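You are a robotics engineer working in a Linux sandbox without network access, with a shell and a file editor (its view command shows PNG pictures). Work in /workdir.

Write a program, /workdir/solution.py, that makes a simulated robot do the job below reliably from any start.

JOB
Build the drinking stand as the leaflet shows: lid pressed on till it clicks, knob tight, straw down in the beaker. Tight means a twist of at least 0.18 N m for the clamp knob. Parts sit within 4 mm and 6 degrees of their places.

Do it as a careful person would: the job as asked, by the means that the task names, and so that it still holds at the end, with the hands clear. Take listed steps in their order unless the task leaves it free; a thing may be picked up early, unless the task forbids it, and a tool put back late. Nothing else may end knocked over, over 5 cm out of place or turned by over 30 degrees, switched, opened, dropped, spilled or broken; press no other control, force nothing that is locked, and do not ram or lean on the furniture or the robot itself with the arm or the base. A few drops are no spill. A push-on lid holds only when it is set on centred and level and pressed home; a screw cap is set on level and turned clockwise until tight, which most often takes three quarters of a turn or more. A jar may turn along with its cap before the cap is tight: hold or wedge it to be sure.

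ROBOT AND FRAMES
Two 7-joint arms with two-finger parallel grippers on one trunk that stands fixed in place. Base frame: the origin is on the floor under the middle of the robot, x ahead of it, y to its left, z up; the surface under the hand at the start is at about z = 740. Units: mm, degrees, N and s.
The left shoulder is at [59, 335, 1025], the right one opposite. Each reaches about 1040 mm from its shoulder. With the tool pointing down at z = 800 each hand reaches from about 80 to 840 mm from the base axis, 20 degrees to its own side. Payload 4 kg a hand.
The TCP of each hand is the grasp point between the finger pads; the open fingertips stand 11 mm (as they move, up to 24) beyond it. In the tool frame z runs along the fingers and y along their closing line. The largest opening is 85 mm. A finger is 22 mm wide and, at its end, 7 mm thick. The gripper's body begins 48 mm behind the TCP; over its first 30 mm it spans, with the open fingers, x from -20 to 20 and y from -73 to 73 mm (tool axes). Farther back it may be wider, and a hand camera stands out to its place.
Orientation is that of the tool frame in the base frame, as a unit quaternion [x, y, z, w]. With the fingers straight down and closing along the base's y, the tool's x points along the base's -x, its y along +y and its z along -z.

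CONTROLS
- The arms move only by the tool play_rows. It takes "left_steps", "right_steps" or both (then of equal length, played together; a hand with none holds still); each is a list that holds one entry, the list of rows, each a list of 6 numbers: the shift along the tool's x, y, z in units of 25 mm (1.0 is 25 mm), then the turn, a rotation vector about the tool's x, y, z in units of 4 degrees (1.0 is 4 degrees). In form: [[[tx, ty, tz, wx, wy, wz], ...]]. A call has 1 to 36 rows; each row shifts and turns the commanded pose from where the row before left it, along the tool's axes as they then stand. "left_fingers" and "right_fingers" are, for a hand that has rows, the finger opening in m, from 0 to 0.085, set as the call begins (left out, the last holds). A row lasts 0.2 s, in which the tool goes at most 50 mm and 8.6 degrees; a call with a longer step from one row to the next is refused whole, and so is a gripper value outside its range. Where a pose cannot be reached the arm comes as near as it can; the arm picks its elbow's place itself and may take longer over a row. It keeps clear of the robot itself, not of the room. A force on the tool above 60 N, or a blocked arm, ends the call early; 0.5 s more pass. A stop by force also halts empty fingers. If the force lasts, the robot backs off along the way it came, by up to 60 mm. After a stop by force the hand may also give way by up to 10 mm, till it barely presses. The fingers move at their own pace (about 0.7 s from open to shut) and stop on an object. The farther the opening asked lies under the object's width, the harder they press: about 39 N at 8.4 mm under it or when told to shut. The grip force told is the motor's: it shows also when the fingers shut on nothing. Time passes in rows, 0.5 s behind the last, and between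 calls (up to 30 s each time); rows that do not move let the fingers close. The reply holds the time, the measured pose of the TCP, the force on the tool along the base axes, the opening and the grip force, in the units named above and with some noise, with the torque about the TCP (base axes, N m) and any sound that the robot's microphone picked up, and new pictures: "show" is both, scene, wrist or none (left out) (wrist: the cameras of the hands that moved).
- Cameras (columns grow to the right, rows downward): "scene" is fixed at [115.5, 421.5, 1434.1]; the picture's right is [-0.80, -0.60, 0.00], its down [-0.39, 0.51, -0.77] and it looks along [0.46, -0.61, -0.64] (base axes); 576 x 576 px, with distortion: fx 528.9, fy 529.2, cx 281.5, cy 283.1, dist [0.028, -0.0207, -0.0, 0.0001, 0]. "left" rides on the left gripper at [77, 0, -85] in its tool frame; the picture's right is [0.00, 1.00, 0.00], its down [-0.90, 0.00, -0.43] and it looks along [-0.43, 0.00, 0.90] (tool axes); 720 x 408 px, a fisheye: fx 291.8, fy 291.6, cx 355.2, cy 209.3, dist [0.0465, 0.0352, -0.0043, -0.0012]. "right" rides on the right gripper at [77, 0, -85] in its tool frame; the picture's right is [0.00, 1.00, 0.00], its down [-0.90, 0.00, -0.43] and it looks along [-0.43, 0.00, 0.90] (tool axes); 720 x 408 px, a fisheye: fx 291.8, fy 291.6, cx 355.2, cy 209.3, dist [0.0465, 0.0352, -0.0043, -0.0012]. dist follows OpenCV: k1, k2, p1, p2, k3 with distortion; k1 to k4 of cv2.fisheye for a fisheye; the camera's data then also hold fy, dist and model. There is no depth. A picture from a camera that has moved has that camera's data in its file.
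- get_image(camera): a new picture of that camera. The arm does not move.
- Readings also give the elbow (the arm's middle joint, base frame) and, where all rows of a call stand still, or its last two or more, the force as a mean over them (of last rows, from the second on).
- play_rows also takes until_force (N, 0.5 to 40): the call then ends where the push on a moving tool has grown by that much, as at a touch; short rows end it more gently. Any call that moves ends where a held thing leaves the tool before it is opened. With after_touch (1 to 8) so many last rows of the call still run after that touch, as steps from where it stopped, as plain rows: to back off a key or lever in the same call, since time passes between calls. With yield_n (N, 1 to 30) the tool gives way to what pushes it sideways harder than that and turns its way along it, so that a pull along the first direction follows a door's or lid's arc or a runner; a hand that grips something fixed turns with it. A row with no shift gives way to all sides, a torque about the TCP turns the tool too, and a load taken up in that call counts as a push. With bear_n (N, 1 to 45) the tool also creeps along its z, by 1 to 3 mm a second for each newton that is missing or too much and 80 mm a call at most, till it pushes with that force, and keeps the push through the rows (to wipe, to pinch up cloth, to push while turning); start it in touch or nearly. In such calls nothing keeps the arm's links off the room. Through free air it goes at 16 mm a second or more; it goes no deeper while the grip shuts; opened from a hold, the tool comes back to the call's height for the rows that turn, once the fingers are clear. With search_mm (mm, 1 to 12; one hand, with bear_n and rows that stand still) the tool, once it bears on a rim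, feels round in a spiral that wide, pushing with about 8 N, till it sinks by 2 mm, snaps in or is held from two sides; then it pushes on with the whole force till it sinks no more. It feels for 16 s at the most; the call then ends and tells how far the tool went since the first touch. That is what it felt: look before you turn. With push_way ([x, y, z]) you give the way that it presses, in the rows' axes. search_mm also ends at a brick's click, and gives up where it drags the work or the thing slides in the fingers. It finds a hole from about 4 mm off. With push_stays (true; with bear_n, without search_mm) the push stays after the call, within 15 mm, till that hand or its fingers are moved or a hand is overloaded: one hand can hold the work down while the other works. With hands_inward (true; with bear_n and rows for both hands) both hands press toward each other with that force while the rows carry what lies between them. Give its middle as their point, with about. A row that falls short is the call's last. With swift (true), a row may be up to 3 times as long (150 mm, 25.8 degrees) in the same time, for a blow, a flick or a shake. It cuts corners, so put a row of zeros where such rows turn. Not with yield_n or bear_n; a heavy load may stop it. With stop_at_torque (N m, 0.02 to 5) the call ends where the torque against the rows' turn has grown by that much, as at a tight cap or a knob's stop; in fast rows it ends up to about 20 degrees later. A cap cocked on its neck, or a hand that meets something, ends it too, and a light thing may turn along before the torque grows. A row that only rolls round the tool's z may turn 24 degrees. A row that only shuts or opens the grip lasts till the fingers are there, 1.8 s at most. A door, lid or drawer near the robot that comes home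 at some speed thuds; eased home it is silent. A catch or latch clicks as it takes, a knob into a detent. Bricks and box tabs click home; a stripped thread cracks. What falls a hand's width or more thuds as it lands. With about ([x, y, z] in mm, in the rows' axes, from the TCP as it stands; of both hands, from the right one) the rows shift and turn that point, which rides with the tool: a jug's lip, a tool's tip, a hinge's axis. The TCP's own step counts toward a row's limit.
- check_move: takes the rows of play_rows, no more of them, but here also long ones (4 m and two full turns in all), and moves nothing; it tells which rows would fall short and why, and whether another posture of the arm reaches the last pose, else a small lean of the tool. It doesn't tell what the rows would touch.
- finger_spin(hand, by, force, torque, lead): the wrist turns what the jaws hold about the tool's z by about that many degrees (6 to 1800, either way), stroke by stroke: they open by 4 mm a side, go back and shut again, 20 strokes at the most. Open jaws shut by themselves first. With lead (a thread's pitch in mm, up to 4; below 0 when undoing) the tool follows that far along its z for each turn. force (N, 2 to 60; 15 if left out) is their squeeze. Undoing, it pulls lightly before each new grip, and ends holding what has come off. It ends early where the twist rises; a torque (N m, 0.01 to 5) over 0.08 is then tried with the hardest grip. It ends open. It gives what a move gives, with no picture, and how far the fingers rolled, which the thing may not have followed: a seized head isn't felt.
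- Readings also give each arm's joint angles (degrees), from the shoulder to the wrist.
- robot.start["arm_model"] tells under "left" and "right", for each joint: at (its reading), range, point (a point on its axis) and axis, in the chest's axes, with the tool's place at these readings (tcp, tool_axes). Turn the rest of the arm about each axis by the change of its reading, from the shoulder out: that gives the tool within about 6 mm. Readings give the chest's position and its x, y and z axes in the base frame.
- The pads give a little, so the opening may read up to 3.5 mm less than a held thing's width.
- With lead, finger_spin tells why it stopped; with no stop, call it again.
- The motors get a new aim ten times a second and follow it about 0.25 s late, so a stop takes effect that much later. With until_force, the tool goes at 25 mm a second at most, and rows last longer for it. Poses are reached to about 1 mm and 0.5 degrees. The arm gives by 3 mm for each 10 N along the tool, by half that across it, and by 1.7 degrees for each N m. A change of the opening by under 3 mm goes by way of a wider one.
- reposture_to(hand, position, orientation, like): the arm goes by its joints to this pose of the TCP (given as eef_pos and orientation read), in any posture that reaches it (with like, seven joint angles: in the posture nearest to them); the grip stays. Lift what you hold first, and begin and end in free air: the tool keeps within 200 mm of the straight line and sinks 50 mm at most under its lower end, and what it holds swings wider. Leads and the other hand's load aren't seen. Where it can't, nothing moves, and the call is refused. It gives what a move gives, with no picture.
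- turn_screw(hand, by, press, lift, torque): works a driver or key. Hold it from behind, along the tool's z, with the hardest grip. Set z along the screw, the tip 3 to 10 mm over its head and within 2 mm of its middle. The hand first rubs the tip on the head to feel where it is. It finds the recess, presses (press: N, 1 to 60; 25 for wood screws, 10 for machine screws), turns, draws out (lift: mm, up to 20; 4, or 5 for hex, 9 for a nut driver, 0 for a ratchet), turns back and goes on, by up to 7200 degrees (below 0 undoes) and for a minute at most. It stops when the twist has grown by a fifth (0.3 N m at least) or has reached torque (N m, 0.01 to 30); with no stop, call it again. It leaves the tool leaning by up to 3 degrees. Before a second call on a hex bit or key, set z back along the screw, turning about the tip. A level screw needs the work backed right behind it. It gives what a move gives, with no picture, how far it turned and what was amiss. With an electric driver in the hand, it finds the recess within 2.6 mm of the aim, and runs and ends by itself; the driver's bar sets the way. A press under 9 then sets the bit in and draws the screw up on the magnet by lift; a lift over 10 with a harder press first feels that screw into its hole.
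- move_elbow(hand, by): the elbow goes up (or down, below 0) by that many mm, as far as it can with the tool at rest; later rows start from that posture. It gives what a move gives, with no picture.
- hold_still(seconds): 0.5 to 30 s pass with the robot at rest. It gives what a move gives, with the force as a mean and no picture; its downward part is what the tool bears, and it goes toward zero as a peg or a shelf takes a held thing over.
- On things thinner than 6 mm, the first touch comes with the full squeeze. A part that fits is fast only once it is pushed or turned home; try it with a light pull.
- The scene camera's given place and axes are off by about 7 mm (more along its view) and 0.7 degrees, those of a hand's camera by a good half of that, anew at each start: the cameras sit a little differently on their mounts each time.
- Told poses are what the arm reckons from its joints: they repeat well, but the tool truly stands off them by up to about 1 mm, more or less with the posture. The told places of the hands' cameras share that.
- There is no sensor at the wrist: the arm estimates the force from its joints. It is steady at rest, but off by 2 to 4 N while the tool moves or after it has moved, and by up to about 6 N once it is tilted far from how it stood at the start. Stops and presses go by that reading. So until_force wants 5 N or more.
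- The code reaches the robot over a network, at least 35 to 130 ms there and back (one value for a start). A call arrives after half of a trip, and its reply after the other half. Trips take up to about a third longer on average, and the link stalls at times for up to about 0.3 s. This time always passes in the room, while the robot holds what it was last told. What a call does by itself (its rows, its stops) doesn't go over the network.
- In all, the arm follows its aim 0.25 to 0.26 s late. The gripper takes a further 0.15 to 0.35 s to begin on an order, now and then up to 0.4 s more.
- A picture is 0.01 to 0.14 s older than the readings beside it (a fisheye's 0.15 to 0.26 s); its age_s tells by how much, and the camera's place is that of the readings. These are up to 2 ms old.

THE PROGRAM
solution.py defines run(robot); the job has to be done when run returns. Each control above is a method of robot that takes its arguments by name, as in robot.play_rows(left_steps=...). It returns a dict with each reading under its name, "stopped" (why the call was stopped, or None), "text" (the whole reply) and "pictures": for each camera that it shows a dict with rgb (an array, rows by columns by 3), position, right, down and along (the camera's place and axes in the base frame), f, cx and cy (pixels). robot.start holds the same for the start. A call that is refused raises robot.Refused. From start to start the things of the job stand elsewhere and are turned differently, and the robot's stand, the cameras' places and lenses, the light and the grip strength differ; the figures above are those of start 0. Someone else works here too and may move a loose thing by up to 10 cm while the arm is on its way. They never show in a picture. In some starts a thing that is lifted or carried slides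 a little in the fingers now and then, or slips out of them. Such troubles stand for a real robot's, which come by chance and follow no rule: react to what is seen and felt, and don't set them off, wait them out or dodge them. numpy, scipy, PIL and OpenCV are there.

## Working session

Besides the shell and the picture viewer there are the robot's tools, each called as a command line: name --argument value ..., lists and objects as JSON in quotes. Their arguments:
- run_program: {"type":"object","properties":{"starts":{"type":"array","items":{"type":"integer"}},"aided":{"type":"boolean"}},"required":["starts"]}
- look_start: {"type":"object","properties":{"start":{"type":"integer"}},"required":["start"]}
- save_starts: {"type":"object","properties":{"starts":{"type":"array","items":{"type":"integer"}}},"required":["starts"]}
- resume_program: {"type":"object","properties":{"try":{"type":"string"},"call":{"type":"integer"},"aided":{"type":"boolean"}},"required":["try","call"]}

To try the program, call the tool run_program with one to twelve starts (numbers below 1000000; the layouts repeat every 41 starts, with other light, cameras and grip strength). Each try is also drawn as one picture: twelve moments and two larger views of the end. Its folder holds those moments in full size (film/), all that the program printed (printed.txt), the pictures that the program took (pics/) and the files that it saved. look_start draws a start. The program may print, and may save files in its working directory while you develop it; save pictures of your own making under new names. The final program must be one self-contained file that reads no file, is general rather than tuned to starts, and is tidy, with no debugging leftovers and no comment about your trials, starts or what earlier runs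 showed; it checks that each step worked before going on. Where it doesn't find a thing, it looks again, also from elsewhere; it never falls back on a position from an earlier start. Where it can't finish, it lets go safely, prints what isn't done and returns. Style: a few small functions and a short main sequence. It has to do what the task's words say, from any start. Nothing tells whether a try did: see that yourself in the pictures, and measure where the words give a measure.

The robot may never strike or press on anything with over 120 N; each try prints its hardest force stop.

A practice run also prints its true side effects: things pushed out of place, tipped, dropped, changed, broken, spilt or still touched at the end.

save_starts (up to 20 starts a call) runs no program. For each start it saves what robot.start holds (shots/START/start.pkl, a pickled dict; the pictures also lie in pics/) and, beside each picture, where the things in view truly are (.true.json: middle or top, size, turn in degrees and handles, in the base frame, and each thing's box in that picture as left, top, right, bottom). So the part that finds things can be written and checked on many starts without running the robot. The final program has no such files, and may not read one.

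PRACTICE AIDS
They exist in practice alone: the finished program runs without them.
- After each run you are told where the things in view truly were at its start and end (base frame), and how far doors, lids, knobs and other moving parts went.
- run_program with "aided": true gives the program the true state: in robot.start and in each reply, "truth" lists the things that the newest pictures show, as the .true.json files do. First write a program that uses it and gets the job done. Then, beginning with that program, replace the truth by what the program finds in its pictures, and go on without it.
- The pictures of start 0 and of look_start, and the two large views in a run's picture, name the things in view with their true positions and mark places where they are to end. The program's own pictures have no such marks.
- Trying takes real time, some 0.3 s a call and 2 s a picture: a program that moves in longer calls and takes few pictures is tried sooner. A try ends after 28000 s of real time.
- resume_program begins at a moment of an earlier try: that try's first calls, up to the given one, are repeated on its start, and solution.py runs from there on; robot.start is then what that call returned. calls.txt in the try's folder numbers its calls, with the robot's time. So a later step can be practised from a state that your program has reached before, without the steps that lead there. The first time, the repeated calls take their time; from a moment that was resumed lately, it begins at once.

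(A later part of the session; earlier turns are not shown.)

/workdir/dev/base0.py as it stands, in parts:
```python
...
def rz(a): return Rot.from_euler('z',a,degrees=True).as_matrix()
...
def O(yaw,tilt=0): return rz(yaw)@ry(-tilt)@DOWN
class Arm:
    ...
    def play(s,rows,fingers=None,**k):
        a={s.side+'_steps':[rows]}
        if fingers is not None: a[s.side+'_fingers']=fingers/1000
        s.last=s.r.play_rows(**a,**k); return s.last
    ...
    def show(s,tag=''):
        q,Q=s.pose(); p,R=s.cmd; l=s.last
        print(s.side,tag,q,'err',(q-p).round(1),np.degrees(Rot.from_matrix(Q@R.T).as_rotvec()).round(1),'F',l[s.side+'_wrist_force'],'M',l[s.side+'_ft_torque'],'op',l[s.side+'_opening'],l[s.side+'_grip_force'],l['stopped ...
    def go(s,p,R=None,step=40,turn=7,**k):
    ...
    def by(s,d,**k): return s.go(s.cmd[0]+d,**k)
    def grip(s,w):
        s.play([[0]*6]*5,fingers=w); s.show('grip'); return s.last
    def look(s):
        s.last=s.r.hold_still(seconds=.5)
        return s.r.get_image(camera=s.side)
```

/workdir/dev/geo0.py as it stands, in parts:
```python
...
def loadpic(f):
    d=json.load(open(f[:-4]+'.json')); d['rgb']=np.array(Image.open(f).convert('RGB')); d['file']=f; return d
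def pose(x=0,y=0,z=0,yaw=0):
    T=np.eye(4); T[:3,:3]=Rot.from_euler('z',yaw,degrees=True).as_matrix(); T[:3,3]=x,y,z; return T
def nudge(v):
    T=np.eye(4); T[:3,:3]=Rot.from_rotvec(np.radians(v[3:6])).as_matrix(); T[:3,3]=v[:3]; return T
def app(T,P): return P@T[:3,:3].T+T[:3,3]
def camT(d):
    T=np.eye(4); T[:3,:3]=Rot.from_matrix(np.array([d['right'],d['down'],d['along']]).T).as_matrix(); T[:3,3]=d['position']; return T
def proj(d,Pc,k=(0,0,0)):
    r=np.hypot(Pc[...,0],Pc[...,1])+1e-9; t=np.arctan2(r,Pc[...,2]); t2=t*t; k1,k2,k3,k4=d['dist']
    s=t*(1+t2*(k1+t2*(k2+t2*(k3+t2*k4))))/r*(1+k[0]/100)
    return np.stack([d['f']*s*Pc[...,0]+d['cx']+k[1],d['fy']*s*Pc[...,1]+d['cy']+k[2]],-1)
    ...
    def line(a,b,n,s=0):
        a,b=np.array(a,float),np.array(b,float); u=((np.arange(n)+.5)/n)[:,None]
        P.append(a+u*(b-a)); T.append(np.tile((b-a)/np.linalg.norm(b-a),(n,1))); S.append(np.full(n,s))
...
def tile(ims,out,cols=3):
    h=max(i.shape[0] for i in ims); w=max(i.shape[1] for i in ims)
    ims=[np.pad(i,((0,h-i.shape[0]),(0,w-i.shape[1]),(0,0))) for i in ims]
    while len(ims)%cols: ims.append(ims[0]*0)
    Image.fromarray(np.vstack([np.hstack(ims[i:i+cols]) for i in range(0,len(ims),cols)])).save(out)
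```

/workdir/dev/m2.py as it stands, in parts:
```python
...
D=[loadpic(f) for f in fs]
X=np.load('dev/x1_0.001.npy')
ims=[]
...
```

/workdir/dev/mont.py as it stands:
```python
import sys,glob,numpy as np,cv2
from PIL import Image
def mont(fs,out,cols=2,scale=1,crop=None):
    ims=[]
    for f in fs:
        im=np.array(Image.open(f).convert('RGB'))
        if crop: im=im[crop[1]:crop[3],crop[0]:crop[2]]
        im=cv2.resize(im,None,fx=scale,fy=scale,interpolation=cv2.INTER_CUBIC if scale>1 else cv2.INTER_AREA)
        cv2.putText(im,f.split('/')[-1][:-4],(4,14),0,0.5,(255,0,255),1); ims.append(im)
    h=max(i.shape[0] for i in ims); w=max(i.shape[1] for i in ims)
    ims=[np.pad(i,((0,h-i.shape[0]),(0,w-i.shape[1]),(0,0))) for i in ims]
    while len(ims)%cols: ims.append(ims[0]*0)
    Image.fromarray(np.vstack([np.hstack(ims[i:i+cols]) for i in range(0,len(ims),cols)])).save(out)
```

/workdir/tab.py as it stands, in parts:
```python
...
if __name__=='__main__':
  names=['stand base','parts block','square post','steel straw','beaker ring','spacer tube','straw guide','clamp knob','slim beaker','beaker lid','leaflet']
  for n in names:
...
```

```bash
cd /workdir; cut -c1-175 runs/006_start1/printed.txt | sed -n 1,48p; python3 -c "
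import sys,glob; sys.path.insert(0,'dev')
from mont import *
fs=sorted(glob.glob('runs/006_start1/pics/*.png'))[3:];print(len(fs))
mont(fs,'pics/m1.png',3,0.9)
"
```

```text
right go [ 519.8  -98.9 1060.1] err [-0.2  1.1  0.1] [-0.2  0.   0. ] F [0.5, -0.9, -0.5] M [0.21, 0.04, 0.09] op 85.0 0.0  
left go [ 399.5  250.3 1100.1] err [-0.5  0.3  0.1] [-0.1 -0.4  0.1] F [0.9, 0.8, -0.7] M [-0.29, 0.24, -0.18] op 85.0 0.0  
left go [ 398.7  -15.2 1154.2] err [-0.2 -0.   0. ] [-0.2  0.1  0.2] F [-1.1, -0.1, -0.6] M [-0.07, -0.1, 0.0] op 85.0 0.0  
right grip [ 520.1  -99.2 1060.3] err [0.1 0.8 0.3] [-0.1 -0.1  0.1] F [0.9, -0.7, -1.1] M [0.26, 0.18, 0.04] op 14.0 0.1  
right go [ 520.6  -99.7 1060. ] err [0.6 0.3 0. ] [ 0.3  0.  -0.2] F [0.8, -1.9, 0.7] M [0.37, 0.17, -0.06] op 14.0 0.0  
right grip [ 519.8  -99.3 1060.8] err [-0.2  0.7  0.8] [ 0.3  0.  -0.2] F [1.8, -2.9, 0.2] M [0.49, 0.26, -0.04] op 85.0 0.0  
right go [ 520.1  -99.4 1060.7] err [0.1 0.6 0.7] [-0.1  0.1  0. ] F [1.1, -1.2, 0.4] M [0.22, 0.28, -0.08] op 85.0 0.0  
right go [ 519.7  -99.2 1060.5] err [-0.3  0.8  0.5] [ 0.2 -0.1 -0.2] F [0.6, -1.1, -0.3] M [0.14, 0.09, -0.01] op 85.0 0.0  
right go [ 520.6  -99.2 1060.6] err [0.6 0.8 0.6] [0.1 0.1 0. ] F [0.9, -1.7, -0.1] M [0.37, 0.09, -0.09] op 85.0 0.0  
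left go [ 349.3  350.4 1100.3] err [-0.7  0.4  0.3] [-0.1 -0.  -0. ] F [0.1, -0.6, -1.4] M [0.05, 0.11, -0.12] op 85.0 0.0  
right go [ 535.2   93.2 1000.2] err [0.2 1.2 0.2] [-0.1  0.2 -0.2] F [0.6, -1.2, -0.2] M [0.28, 0.02, 0.08] op 45.2 0.0  
right go [535.   92.2 855.8] err [0.  0.2 0.8] [0.  0.1 0.1] F [0.3, 0.0, 0.0] M [0.01, 0.22, 0.19] op 45.2 0.0  
right go [534.4  92.4 825.4] err [-0.6  0.4  0.4] [0.1 0.2 0.1] F [1.0, -1.0, 0.2] M [0.44, 0.18, 0.0] op 45.2 0.1  
right grip [534.5  92.4 825.9] err [-0.5  0.4  0.9] [0.1 0.2 0.1] F [0.8, -1.4, 0.7] M [0.41, 0.19, 0.01] op 25.0 27.4  
right go [534.7  92.1 856.1] err [-0.3  0.1  1.1] [0.  0.1 0.1] F [1.2, -1.5, -1.7] M [0.28, 0.17, 0.0] op 25.0 27.7  
right go [ 535.3   91.9 1020.2] err [ 0.3 -0.1  0.2] [0.1 0.2 0.2] F [1.1, -1.2, -1.4] M [0.25, 0.14, 0.02] op 25.0 27.7  
right go [ 504.7  -14.  1065.1] err [ 24.7  86.  -34.9] [ 0.2 -0.  43.8] F [1.5, -1.5, -0.5] M [0.38, 0.31, -0.07] op 0.0 22.7 stopped in row 10 (right hand): the held thing l
right go [ 493.3  -50.1 1078.9] err [ 13.3  49.9 -21.1] [ -9.9 -42.8  21. ] F [1.8, -1.1, -1.4] M [0.25, 0.45, -0.06] op 0.0 22.7  ['right hand out of reach, approached as far
left go [ 369.1  146.8 1047.4] err [ -9.6 129.4  37.7] [12.3 17.9  0.3] F [-1.4, -0.1, -1.7] M [-0.11, -0.07, -0.1] op 85.0 0.0  ['left hand out of reach, approached as far as
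left go [ 373.6  134.9 1048.5] err [-50.1 149.1   8.8] [11.8 17.1  0.2] F [-1.2, -0.5, -2.4] M [-0.17, -0.13, -0.05] op 85.0 0.1  ['left hand out of reach, approached as far a
left go [ 350.2  350.3 1100.3] err [0.2 0.3 0.3] [-0.1  0.1 -0.2] F [-0.4, 0.8, 0.0] M [-0.09, -0.09, -0.17] op 85.0 0.0  
right go [ 480.4 -100.4 1100.3] err [ 0.4 -0.4  0.3] [0.4 0.1 0.1] F [0.1, -0.4, -0.1] M [0.14, 0.16, 0.01] op 0.0 22.4  
right go [ 533.6   92.4 1020.6] err [-1.4  0.4  0.6] [ 0.1 -0.1  0.2] F [1.1, -2.1, 0.3] M [0.54, 0.16, 0.09] op 0.0 22.1  
right go [533.8  91.9 860.3] err [-1.2 -0.1  0.3] [-0.1 -0.2  0.1] F [0.0, -0.9, -0.1] M [0.09, 0.12, -0.05] op 0.0 22.6  
right go [533.8  91.7 822.8] err [-1.2 -0.3 -0.2] [ 0.1 -0.1  0.1] F [0.1, -1.4, 0.3] M [0.33, 0.18, -0.09] op 0.0 22.3  
right grip [533.8  91.7 823.2] err [-1.2 -0.3  0.2] [ 0.1 -0.1  0.1] F [0.5, -1.4, 0.0] M [0.24, 0.18, -0.12] op 44.9 0.1  
right go [ 533.7   92.1 1020.6] err [-1.3  0.1  0.6] [0.  0.  0.1] F [1.9, -1.1, -0.5] M [0.28, 0.44, 0.02] op 44.9 0.0  
left go [ 350.5  350.6 1100.7] err [0.5 0.6 0.7] [-0.   0.1 -0.4] F [-0.3, 1.3, -1.2] M [-0.26, -0.06, -0.16] op 85.0 0.1  
right go [ 382.9  115.5 1000.6] err [-1.1 -0.9  0.6] [-0.1 -0.3  0.3] F [1.0, -0.8, -0.4] M [0.11, 0.28, 0.24] op 41.0 0.0  
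right go [383.7 115.2 790.6] err [-0.3 -1.2  0.6] [-0.1 -0.1  0.1] F [-0.2, -1.6, -0.5] M [0.34, 0.06, -0.12] op 41.0 0.0  
right go [383.8 115.1 762.5] err [-0.2 -1.3  2.5] [-0.1 -0.1  0.1] F [0.8, -1.1, 4.4] M [0.09, 0.12, 0.05] op 41.0 0.4  
right grip [383.7 115.4 764.5] err [-0.3 -1.   4.5] [ 0.1 -0.1  0.1] F [-0.4, -2.4, 7.8] M [0.09, 0.18, -0.05] op 12.1 27.9  
right go [383.3 115.5 790.4] err [-0.7 -0.9  0.4] [ 0.1 -0.1  0.1] F [0.2, -1.5, -1.3] M [0.24, -0.02, 0.05] op 12.1 27.8  
right go [ 383.8  115.4 1020.7] err [-0.2 -1.   0.7] [-0.1  0.   0.1] F [0.0, -0.6, -2.1] M [0.31, 0.12, 0.02] op 12.1 27.5  
right go [ 480.2 -100.1 1099.3] err [ 0.2 -0.1 -0.7] [-0.2  0.2  0.3] F [0.7, -1.2, -1.4] M [0.26, 0.09, -0.08] op 12.1 27.7  
right go [ 479.9 -100.8 1099.9] err [-0.1 -0.8 -0.1] [0.1 0.1 0.3] F [2.9, -1.7, -2.2] M [0.22, 0.07, 0.26] op 12.1 28.1  
left go [ 408.3  -13.7 1097.3] err [-0.5  1.   0.1] [ 0.2  0.2 -0.3] F [-0.6, 0.8, -0.8] M [0.0, 0.03, -0.24] op 85.0 0.0  
left go [ 453.8  -46.  1127.4] err [-0.   0.3  0.2] [ 0.4  0.3 -0.3] F [-1.3, -0.2, -2.7] M [-0.4, -0.14, -0.26] op 85.0 0.2  
left go [ 350.6  350.7 1100.8] err [0.6 0.7 0.8] [-0.1 -0.1 -0.4] F [-0.6, 0.2, -1.3] M [-0.12, -0.03, -0.06] op 85.0 0.0  
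right go [ 479.5 -100.6 1099.7] err [-0.5 -0.6 -0.3] [ 0.2 -0.2  0.2] F [1.5, -1.7, 0.0] M [0.4, 0.28, -0.02] op 12.1 27.7  
right go [ 382.9  116.2 1020. ] err [-1.1 -0.2  0. ] [-0.1  0.   0.1] F [0.3, -1.4, -1.6] M [0.18, 0.18, 0.01] op 12.1 27.6  
right go [382.4 116.6 795. ] err [-1.6  0.2  0. ] [-0.2  0.  -0. ] F [0.3, -1.0, 0.1] M [0.13, -0.07, 0.12] op 12.1 27.1  
right go [382.8 116.4 771.1] err [-1.2  0.  13.1] [-0.1  0.  -0. ] F [-0.7, -1.4, 1.2] M [0.32, -0.08, -0.09] op 12.1 27.9 stopped in row 8 (right hand): the force on the tool
right grip [382.8 116.5 771.1] err [0.  0.1 0. ] [0. 0. 0.] F [0.3, -1.1, 0.8] M [0.32, 0.02, -0.02] op 40.2 0.1  
right go [ 383.8  115.4 1020.7] err [-0.2 -1.   0.7] [0.  0.1 0.1] F [-0.2, -1.8, -0.9] M [0.33, 0.07, -0.02] op 40.2 0.0  
left go [ 350.6  350.6 1100.9] err [0.6 0.6 0.9] [ 0.1  0.  -0.2] F [-0.1, 0.2, 0.4] M [-0.11, 0.21, -0.2] op 85.0 0.1  
right go [397.8 220.1 999.7] err [ 0.8 -1.9 -0.3] [-0.   0.5 -0. ] F [0.9, -2.3, -0.2] M [0.4, 0.12, 0.08] op 44.9 0.1  
right go [396.7 221.4 798.3] err [-0.3 -0.6  0.3] [0.1 0.2 0.2] F [0.5, -2.3, 0.3] M [0.38, 0.22, 0.11] op 44.9 0.0  
20
```

View /workdir/pics/m1.png

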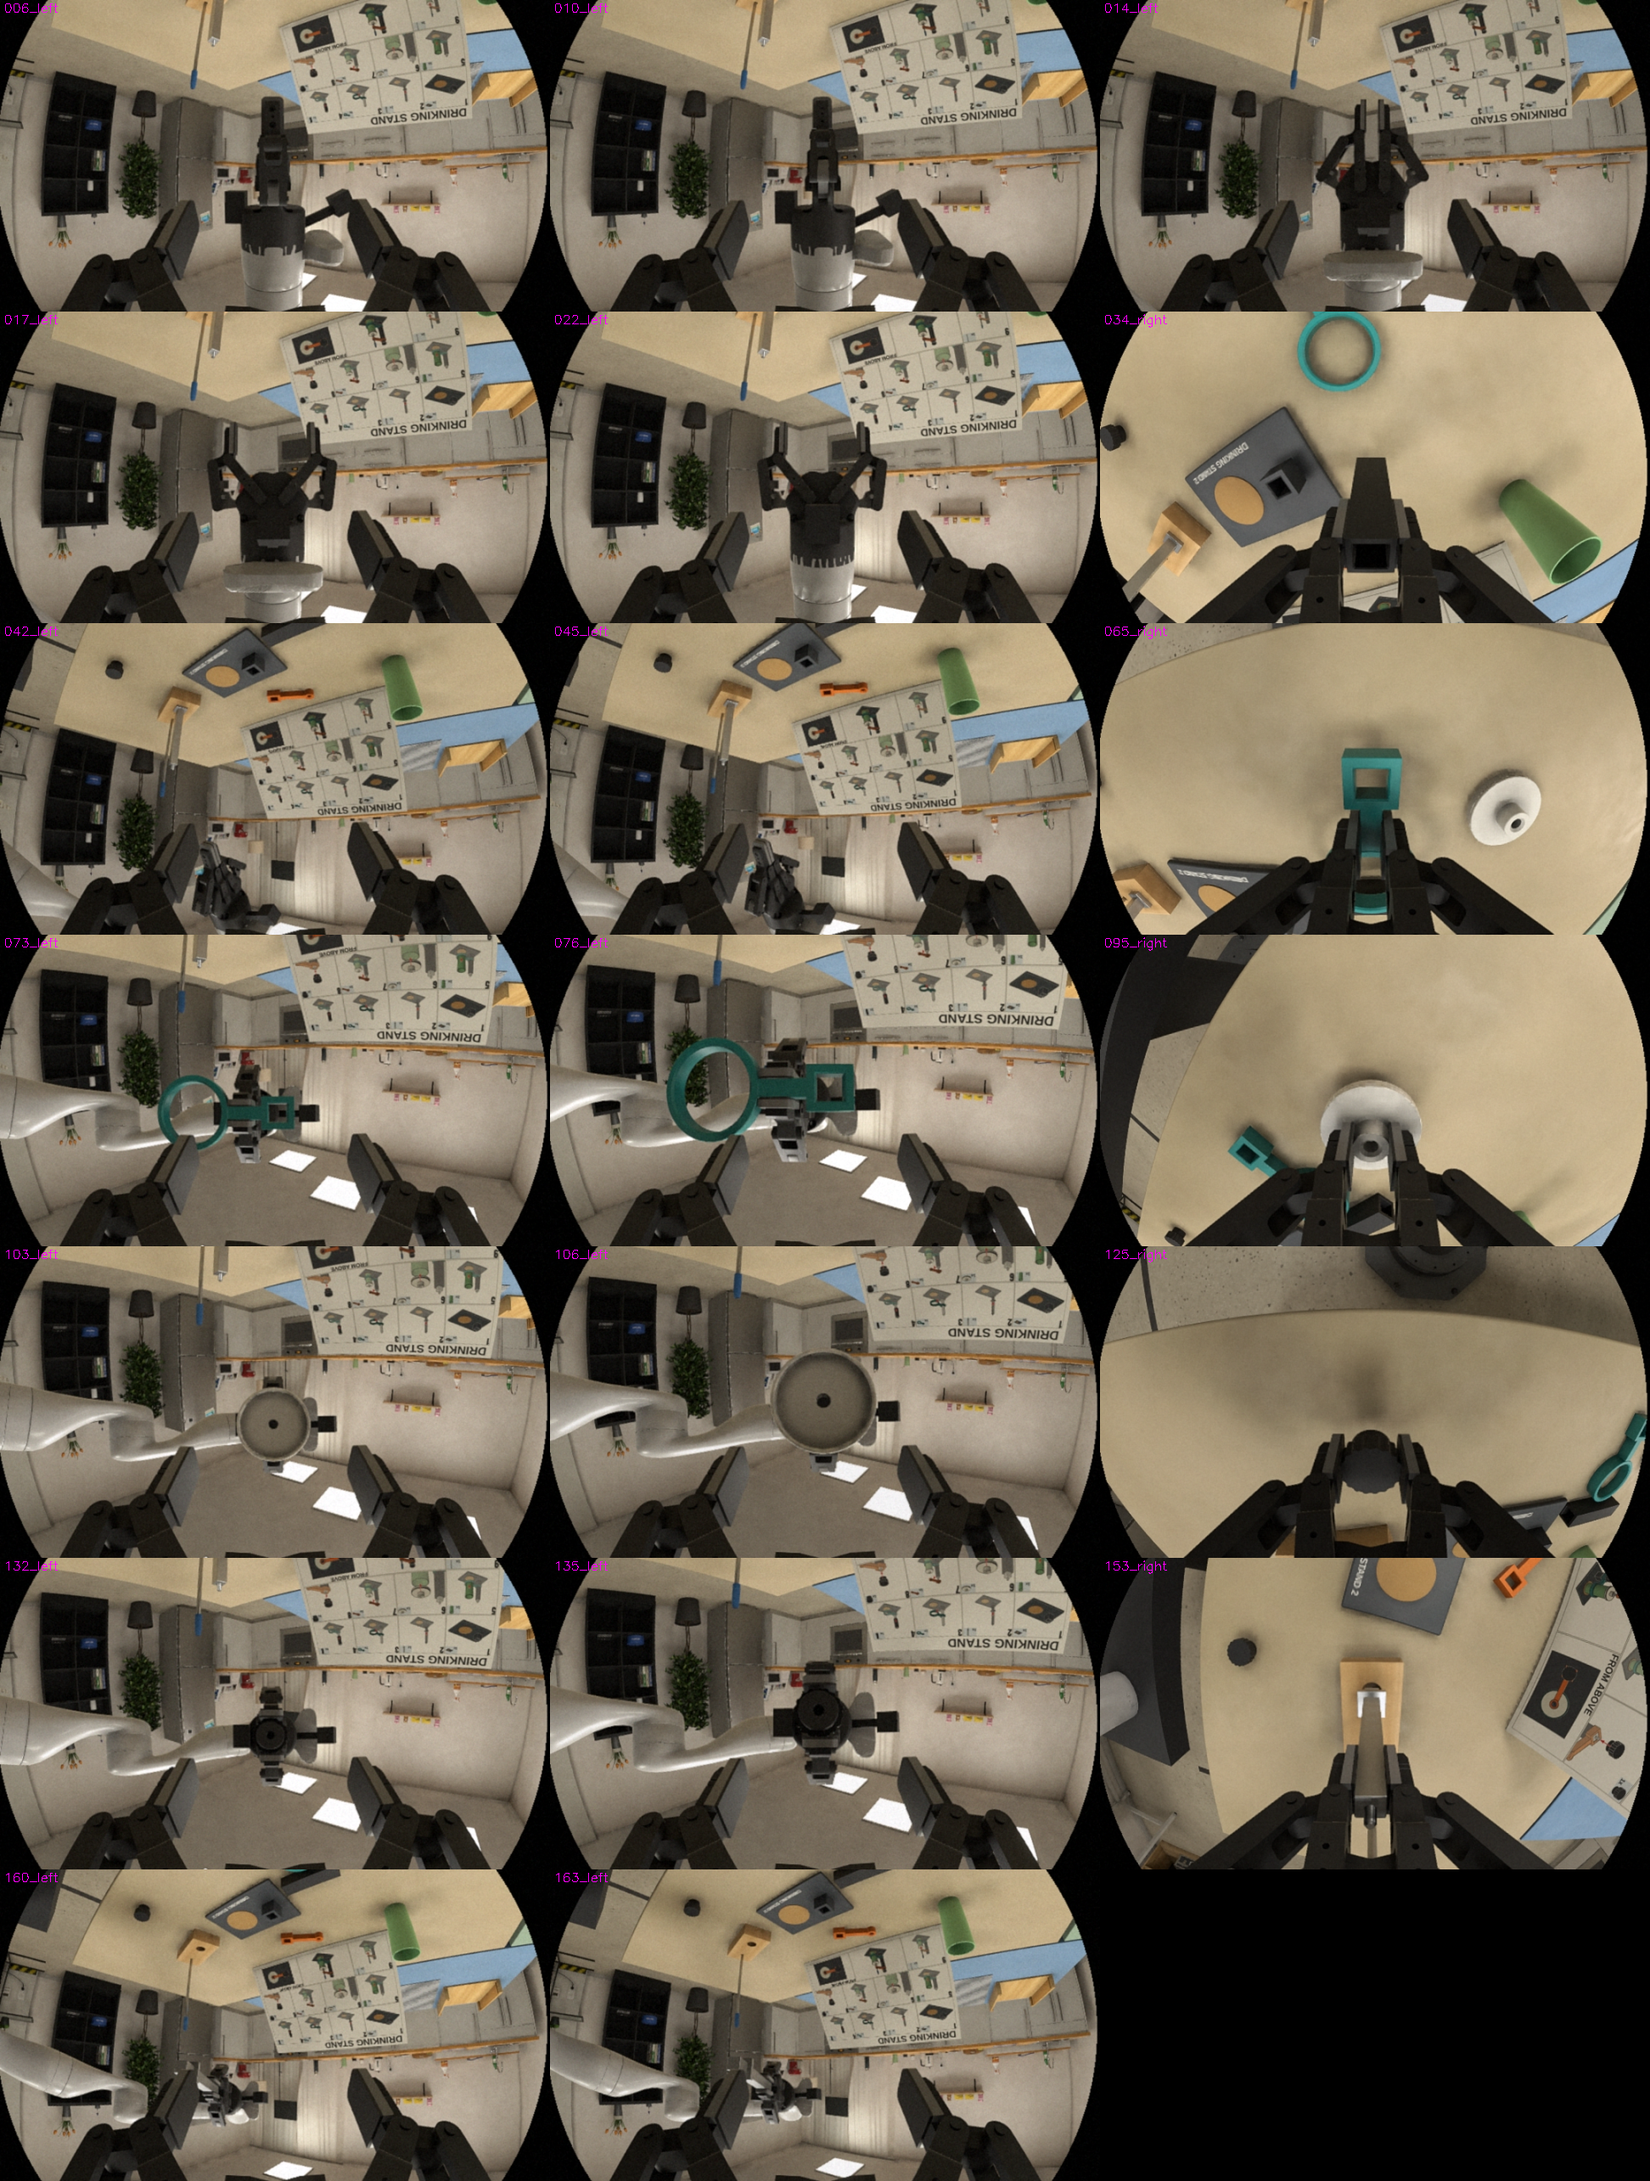

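```bash
cd /workdir; cat > dev/m3.py <<'E'
import sys; sys.path.insert(0,'dev')
from geo0 import *
X=np.load('dev/x1_0.001.npy')
def ortho(n,yaw,axis,off=0):
    d=loadpic(f'runs/006_start1/pics/{n}_left.png'); C=np.linalg.inv(camT(d)@nudge(X[:6]))
    T=pose(520.2,-99.3,1060.5,yaw)@np.diag([-1,1,-1,1.])
    s=3; u,v=np.meshgrid(np.arange(-110*s,110*s)/s,np.arange(-230*s,40*s)/s)
    P=np.stack([u,0*u+off,v] if axis=='x' else [0*u+off,u,v],-1)
    uv=proj(d,app(C@T,P)).astype(np.float32); im=cv2.remap(d['rgb'],uv[...,0],uv[...,1],cv2.INTER_CUBIC)
    im=(255*(im/255.)**.6).astype(np.uint8)
    for g in range(-100,110,20): cv2.line(im,((g+110)*s,0),((g+110)*s,2000),(0,160,255),1); cv2.putText(im,str(g),((g+110)*s,12),0,.4,(255,0,0),1)
    for g in range(-220,40,20): cv2.line(im,(0,(g+230)*s),(2000,(g+230)*s),(0,160,255),1); cv2.putText(im,str(g),(0,(g+230)*s),0,.4,(255,0,0),1)
    return im
def crop(n,c,r=80,s=4.1):
    im=loadpic(f'runs/006_start1/pics/{n}.png')['rgb'][c[1]-r:c[1]+r,c[0]-r:c[0]+r]
    return cv2.resize((255*(im/255.)**.6).astype(np.uint8),None,fx=s,fy=s,interpolation=cv2.INTER_CUBIC)
tile([ortho('010',-125,'x'),ortho('014',-35,'y'),ortho('022',-215,'y'),crop('076_left',(350,205)),crop('106_left',(360,205)),crop('135_left',(355,200),50,6.5)],'pics/m1.png',3)
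E
python3 dev/m3.py
```

```text
(no output)
```

View /workdir/pics/m1.png

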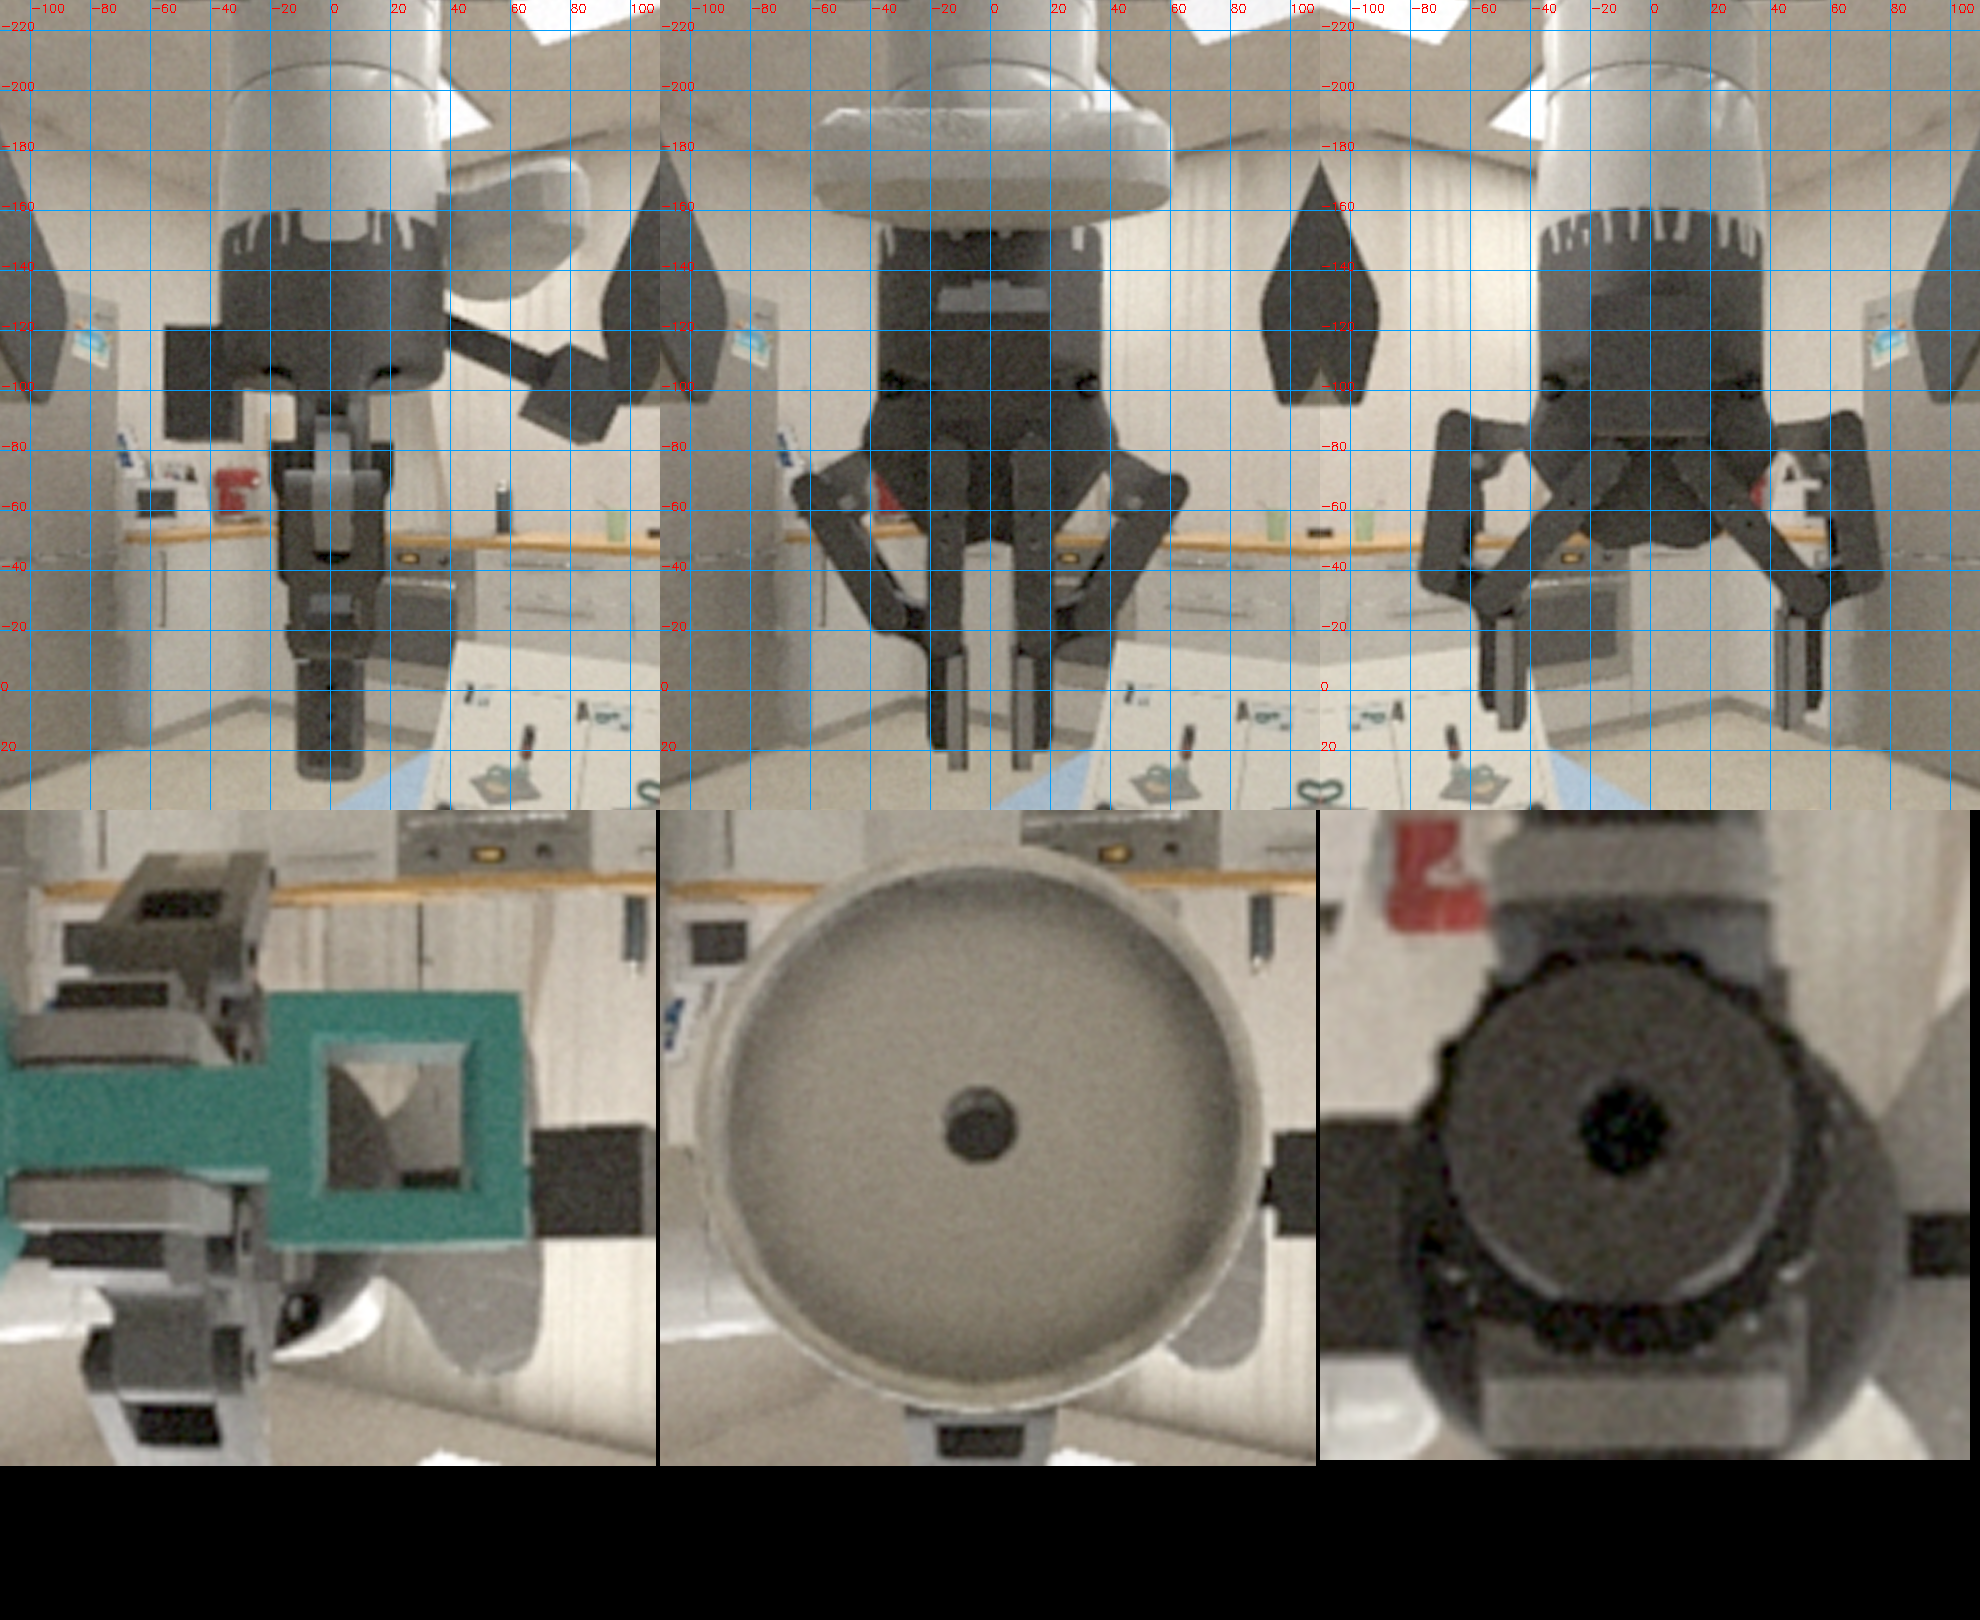

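```bash
cd /workdir; cat dev/base0.py > solution.py; cat >> solution.py <<'E'
def ext(w): return 24.7-57.1+np.sqrt(57.15**2-(w/2-5.2)**2)
def run(robot):
    L=Arm(robot,'left'); R=Arm(robot,'right')
    T={t['name']:t for t in robot.start['truth']}
    L.go([350,450,1100],O(0))
    def turn(p,yaw,tilt=0):
        y0=turn.yaw; p0=R.cmd[0]; n=int(abs(yaw-y0)//120)+1
        for i in range(1,n+1): R.go(p0+(np.array(p)-p0)*i/n,O(y0+(yaw-y0)*i/n,tilt))
        turn.yaw=yaw
    turn.yaw=0
    def tcp(tip,yaw,tilt,w): return np.array(tip,float)-ext(w)*O(yaw,tilt)[:,2]
    def pick(tip,yaw,tilt,w,op,zs=1020):
        p=tcp(tip,yaw,tilt,w); R.go([*R.cmd[0][:2],zs]); turn([p[0],p[1],zs],yaw,tilt); R.grip(op); R.go(p+[0,0,30]); R.go(p,step=10); R.grip(0); R.by([0,0,35],step=10)
    def truth(*ns):
        r=R.look()
        for t in r['truth']:
            if t['name'] in ns: print('   TRUE',{k:v for k,v in t.items() if k not in('box','size')})
    def put(tip,yaw,tilt,w,depth,zs=1020,press=15):
        p=tcp(tip,yaw,tilt,w); R.go([*R.cmd[0][:2],zs]); turn([p[0],p[1],zs],yaw,tilt); R.go(p+[0,0,depth+8]); R.look()
        r=R.go(p-[0,0,3],step=5,until_force=6)
        if R.pose()[0][2]>p[2]+3:
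            R.play([[0]*6]*3,bear_n=8,search_mm=4,push_way=[float(v) for v in R.cmd[1].T@[0,0,-1]]); R.show('search'); R.cmd=R.pose()
            if R.pose()[0][2]>p[2]+3: R.go([*R.cmd[0][:2],p[2]-3],step=5,until_force=8)
        print('nominal z',p[2]); R.by([0,0,-press*.3-3],step=1,until_force=press); R.last=robot.hold_still(seconds=.5); R.show('held')
    S=np.array([560,-90,0.]); B=np.array([560,-168,0.])
    pick([503,-294,872],-66,0,16,36); put(S+[0,0,880],-90,0,16,25,zs=990,press=30); R.by([0,0,12],step=1,until_force=8); R.by([0,0,-15],step=1,until_force=20); R.grip(36); R.by([0,0,70]); truth('square post','stand base')
    c=np.array([421,22,0])+rz(82)@[-49+22,0,748.5]
    pick(c,-278,-40,12,32); R.look(); put(S+[0,-22,781+8.5],-90,-40,12,145,zs=1020,press=8); R.look(); R.grip(30); R.by([0,-10,30]);  truth('square post','beaker ring','stand base'); R.by([0,-30,150])
    pick([593,42,805],-64,0,25,45); put(S+[0,0,797+65],-90,0,25,129,zs=1030,press=8); R.grip(45); R.by([0,0,80]); truth('spacer tube','square post','stand base')
    pick([595,109,822],0,0,56,80,zs=980); put(B+[0,0,832],0,0,56,48,zs=1050,press=8); R.grip(80); R.by([0,0,70]); truth('slim beaker','beaker ring','stand base')
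E
```

```text
(no output)
```

run_program --starts '[0]' --aided true

```text
start 0: the program ran to its end; ended at 174 s after 89 calls; force stops 0; side effects: none; picture: runs/007_start0/film.png
truly, at the start (base frame, mm): square post middle [503.0, -294.0, 831.0], turned -66.0 degrees; beaker ring middle [421.0, 22.0, 748.0], turned 82.0 degrees; spacer tube middle [593.0, 42.0, 790.0], turned -64.0 degrees; slim beaker middle [595.0, 109.0, 796.0], turned 5.0 degrees; straw guide middle [693.0, -42.0, 748.0], turned 100.0 degrees; steel straw middle [530.0, -356.0, 857.0], turned -66.0 degrees; beaker lid middle [525.0, 200.0, 752.0], turned 89.0 degrees; clamp knob middle [411.0, -212.0, 752.0], turned -178.0 degrees; parts block middle [515.0, -321.0, 755.0], turned -66.0 degrees; stand base middle [560.0, -140.0, 759.0], turned -90.0 degrees
truly, at the end (base frame, mm): square post middle [555.0, -123.0, 839.0], turned -93.0 degrees; beaker ring middle [552.0, -172.0, 792.0], turned -93.0 degrees; spacer tube middle [555.0, -124.0, 850.0], turned -93.0 degrees; slim beaker middle [707.0, -191.0, 767.0], turned -89.0 degrees; straw guide middle [698.0, -34.0, 748.0], turned 110.0 degrees; steel straw middle [533.0, -362.0, 857.0], turned -61.0 degrees; beaker lid middle [525.0, 200.0, 752.0], turned 89.0 degrees; clamp knob middle [411.0, -212.0, 752.0], turned -178.0 degrees; stand base middle [552.0, -173.0, 759.0], turned -93.0 degrees; parts block middle [513.0, -331.0, 755.0], turned -64.0 degrees; leaflet middle [861.0, -18.0, 873.0], turned -89.0 degrees; tomato pizza slice middle [470.0, 720.0, 763.0], turned -87.0 degrees
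 0. ] F [-0.2, 0.4, -1.4] M [0.0, -0.04, 0.17] op 56.3 38.3  
right go [ 561.7 -164.9  927.8] err [ 1.7  3.1 19.8] [ 2.3 -1.   0. ] F [-1.9, -4.5, 33.5] M [1.29, 0.52, 0.15] op 56.3 38.4  
right go [ 562.7 -165.1  927.9] err [ 2.7  2.9 78.9] [ 0.3 -0.2 -0. ] F [-0.1, -1.7, 1.1] M [0.25, 0.02, 0.31] op 56.3 37.9 stopped in row 2 (right hand): the force on the tool changed by as much as was asked; the commanded pose now lies on the row's line, as far along as the tool got ["stopped in row 2 (right hand): the force on the tool changed by as much as was asked; the commanded pose now lies on the row's line, as far along as the tool got"]
right search [ 564.2 -165.8  927.4] err [ 1.5 -0.7 -0.5] [ 0.3 -0.   1.4] F [-0.1, -1.4, 5.9] M [0.37, 0.0, 0.2] op 56.3 37.8  ['the right tool went since the first touch: [1.3, -0.6, -0.3]']
right go [ 564.2 -166.2  927.4] err [ 0.  -0.4 78.4] [ 0.1 -0.3 -0. ] F [1.7, 0.0, 0.0] M [0.0, 0.24, 0.25] op 56.3 37.6 stopped in row 3 (right hand): the force on the tool changed by as much as was asked; the commanded pose now lies on the row's line, as far along as the tool got ["stopped in row 3 (right hand): the force on the tool changed by as much as was asked; the commanded pose now lies on the row's line, as far along as the tool got"]
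nominal z 852.0049854498596
right go [ 563.7 -166.1  927.7] err [-0.5  0.1  5.7] [-0.3  0.2 -0.1] F [1.4, -1.2, 1.3] M [0.12, 0.27, 0.09] op 56.3 37.7 stopped in row 6 (right hand): the force on the tool changed by as much as was asked; the commanded pose now lies on the row's line, as far along as the tool got ["stopped in row 6 (right hand): the force on the tool changed by as much as was asked; the commanded pose now lies on the row's line, as far along as the tool got"]
right held [ 563.7 -165.9  927.7] err [0.  0.2 0. ] [-0.   0.1  0. ] F [1.3, -1.2, 1.0] M [0.19, 0.25, 0.12] op 56.3 37.5  
right grip [ 563.7 -166.4  927.5] err [ 0.  -0.3 -0.2] [-0.2  0.5  0. ] F [-0.7, -2.7, -0.4] M [0.28, -0.05, 0.23] op 79.9 0.0  
right go [ 564.  -167.1  996.4] err [ 0.3 -1.  -1.3] [-0.1  0.2  0.1] F [0.4, 0.8, -1.2] M [0.0, 0.14, 0.17] op 79.9 0.0  
   TRUE {'name': 'beaker ring', 'centre': [552.0, -172.0, 792.0], 'yaw': -93.0, 'tilt': 0, 'foot_top_z': [783.0, 800.0]}
   TRUE {'name': 'slim beaker', 'centre': [707.0, -191.0, 767.0], 'yaw': -89.0, 'tilt': 88, 'foot_top_z': [732.0, 801.0]}
   TRUE {'name': 'stand base', 'centre': [552.0, -173.0, 759.0], 'yaw': -93.0, 'tilt': 0, 'foot_top_z': [740.0, 778.0]}
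```

```bash
cd /workdir; sed -e 's/the force on the tool changed by as much as was asked; the commanded pose now lies on the row.s line, as far along as the tool got/TOUCH/g' runs/007_start0/printed.txt | grep -v "op [0-9.]* [0-9.]*  $" | cut -c1-520
```

```text
nominal z 904.6813673627393
right go [560.4 -89.4 904.4] err [ 0.1  0.2 15. ] [-0.1 -0.1 -0. ] F [-0.4, -1.4, -1.1] M [0.19, 0.0, 0.13] op 16.0 39.1 stopped in row 14 (right hand): TOUCH ["stopped in row 14 (right hand): TOUCH"]
   TRUE {'name': 'square post', 'centre': [560.0, -90.0, 839.0], 'yaw': -90.0, 'tilt': 0, 'foot_top_z': [753.0, 926.0]}
   TRUE {'name': 'stand base', 'centre': [560.0, -140.0, 759.0], 'yaw': -90.0, 'tilt': 0, 'foot_top_z': [740.0, 778.0]}
right go [ 423.6    7.1 1020.2] err [ 4.1 -3.9  0.2] [-0.2  0.3  5.8] F [0.5, -0.9, 0.5] M [0.09, 0.03, 0.08] op 36.0 0.1  ['right hand out of reach, approached as far as the arm can: row 14 (row 14: joint 6 at its end (1 is at the shoulder); short by 5.0 mm and 6.0 degrees)']
right go [ 559.9 -127.5  812.2] err [-0.1  0.4  6.7] [0.3 0.1 0. ] F [-0.5, 0.1, -1.4] M [0.33, 0.08, 0.24] op 12.1 38.9 stopped in row 32 (right hand): TOUCH ["stopped in row 32 (right hand): TOUCH"]
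right search [ 557.4 -128.9  811.3] err [-2.5 -1.4 -0.9] [ 1.7 -0.3 -3.5] F [3.1, -9.7, 6.7] M [0.07, 0.03, 0.12] op 12.1 39.0  ['the right tool went since the first touch: [-2.6, -1.2, -0.8]']
nominal z 808.4553104443329
right go [ 557.4 -129.2  811.3] err [ 0.  -0.3  5.4] [ 0.3 -0.1  0.1] F [0.5, 0.3, 0.1] M [-0.1, 0.1, 0.11] op 12.1 38.5 stopped in row 6 (right hand): TOUCH ["stopped in row 6 (right hand): TOUCH"]
   TRUE {'name': 'square post', 'centre': [560.0, -90.0, 839.0], 'yaw': -92.0, 'tilt': 0, 'foot_top_z': [753.0, 926.0]}
   TRUE {'name': 'beaker ring', 'centre': [558.0, -139.0, 790.0], 'yaw': -92.0, 'tilt': 3, 'foot_top_z': [780.0, 801.0]}
   TRUE {'name': 'stand base', 'centre': [560.0, -140.0, 759.0], 'yaw': -90.0, 'tilt': 0, 'foot_top_z': [740.0, 778.0]}
right go [559.8 -89.5 889.2] err [-0.2  0.5  5.9] [0.1 0.1 0.2] F [0.7, -0.2, 1.1] M [0.13, 0.27, 0.23] op 24.5 38.8 stopped in row 28 (right hand): TOUCH ["stopped in row 28 (right hand): TOUCH"]
nominal z 886.2818533571372
right go [559.8 -89.5 889.2] err [0.  0.  5.4] [-0.   0.2  0. ] F [0.2, -0.4, -0.8] M [0.11, 0.08, 0.21] op 24.5 38.6 stopped in row 6 (right hand): TOUCH ["stopped in row 6 (right hand): TOUCH"]
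   TRUE {'name': 'square post', 'centre': [560.0, -90.0, 839.0], 'yaw': -91.0, 'tilt': 0, 'foot_top_z': [753.0, 926.0]}
   TRUE {'name': 'spacer tube', 'centre': [560.0, -90.0, 850.0], 'yaw': -90.0, 'tilt': 0, 'foot_top_z': [800.0, 900.0]}
   TRUE {'name': 'stand base', 'centre': [560.0, -140.0, 759.0], 'yaw': -90.0, 'tilt': 0, 'foot_top_z': [740.0, 778.0]}
right go [593.6 103.2 979.5] err [-1.4 -5.8 -0.5] [ 0.1 -0.3 -2.4] F [0.7, -1.8, -1.2] M [0.44, 0.17, 0.13] op 45.2 0.0  ['right hand out of reach, approached as far as the arm can: row 13 (row 13: joint 4 at its end (1 is at the shoulder); short by 6.0 mm and 2.0 degrees)']
right go [594.8 108.2 972.2] err [ -0.2  -0.8 -77.8] [ 0.1 -0.1  0.1] F [0.5, 0.3, 0.4] M [-0.04, -0.02, 0.06] op 56.9 38.3  ['right hand out of reach, approached as far as the arm can: row 3 (row 3: joint 4 at its end (1 is at the shoulder); short by 8.0 mm and 0.0 degrees)']
right go [ 562.7 -165.1  927.9] err [ 2.7  2.9 78.9] [ 0.3 -0.2 -0. ] F [-0.1, -1.7, 1.1] M [0.25, 0.02, 0.31] op 56.3 37.9 stopped in row 2 (right hand): TOUCH ["stopped in row 2 (right hand): TOUCH"]
right search [ 564.2 -165.8  927.4] err [ 1.5 -0.7 -0.5] [ 0.3 -0.   1.4] F [-0.1, -1.4, 5.9] M [0.37, 0.0, 0.2] op 56.3 37.8  ['the right tool went since the first touch: [1.3, -0.6, -0.3]']
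right go [ 564.2 -166.2  927.4] err [ 0.  -0.4 78.4] [ 0.1 -0.3 -0. ] F [1.7, 0.0, 0.0] M [0.0, 0.24, 0.25] op 56.3 37.6 stopped in row 3 (right hand): TOUCH ["stopped in row 3 (right hand): TOUCH"]
nominal z 852.0049854498596
right go [ 563.7 -166.1  927.7] err [-0.5  0.1  5.7] [-0.3  0.2 -0.1] F [1.4, -1.2, 1.3] M [0.12, 0.27, 0.09] op 56.3 37.7 stopped in row 6 (right hand): TOUCH ["stopped in row 6 (right hand): TOUCH"]
   TRUE {'name': 'beaker ring', 'centre': [552.0, -172.0, 792.0], 'yaw': -93.0, 'tilt': 0, 'foot_top_z': [783.0, 800.0]}
   TRUE {'name': 'slim beaker', 'centre': [707.0, -191.0, 767.0], 'yaw': -89.0, 'tilt': 88, 'foot_top_z': [732.0, 801.0]}
   TRUE {'name': 'stand base', 'centre': [552.0, -173.0, 759.0], 'yaw': -93.0, 'tilt': 0, 'foot_top_z': [740.0, 778.0]}
```

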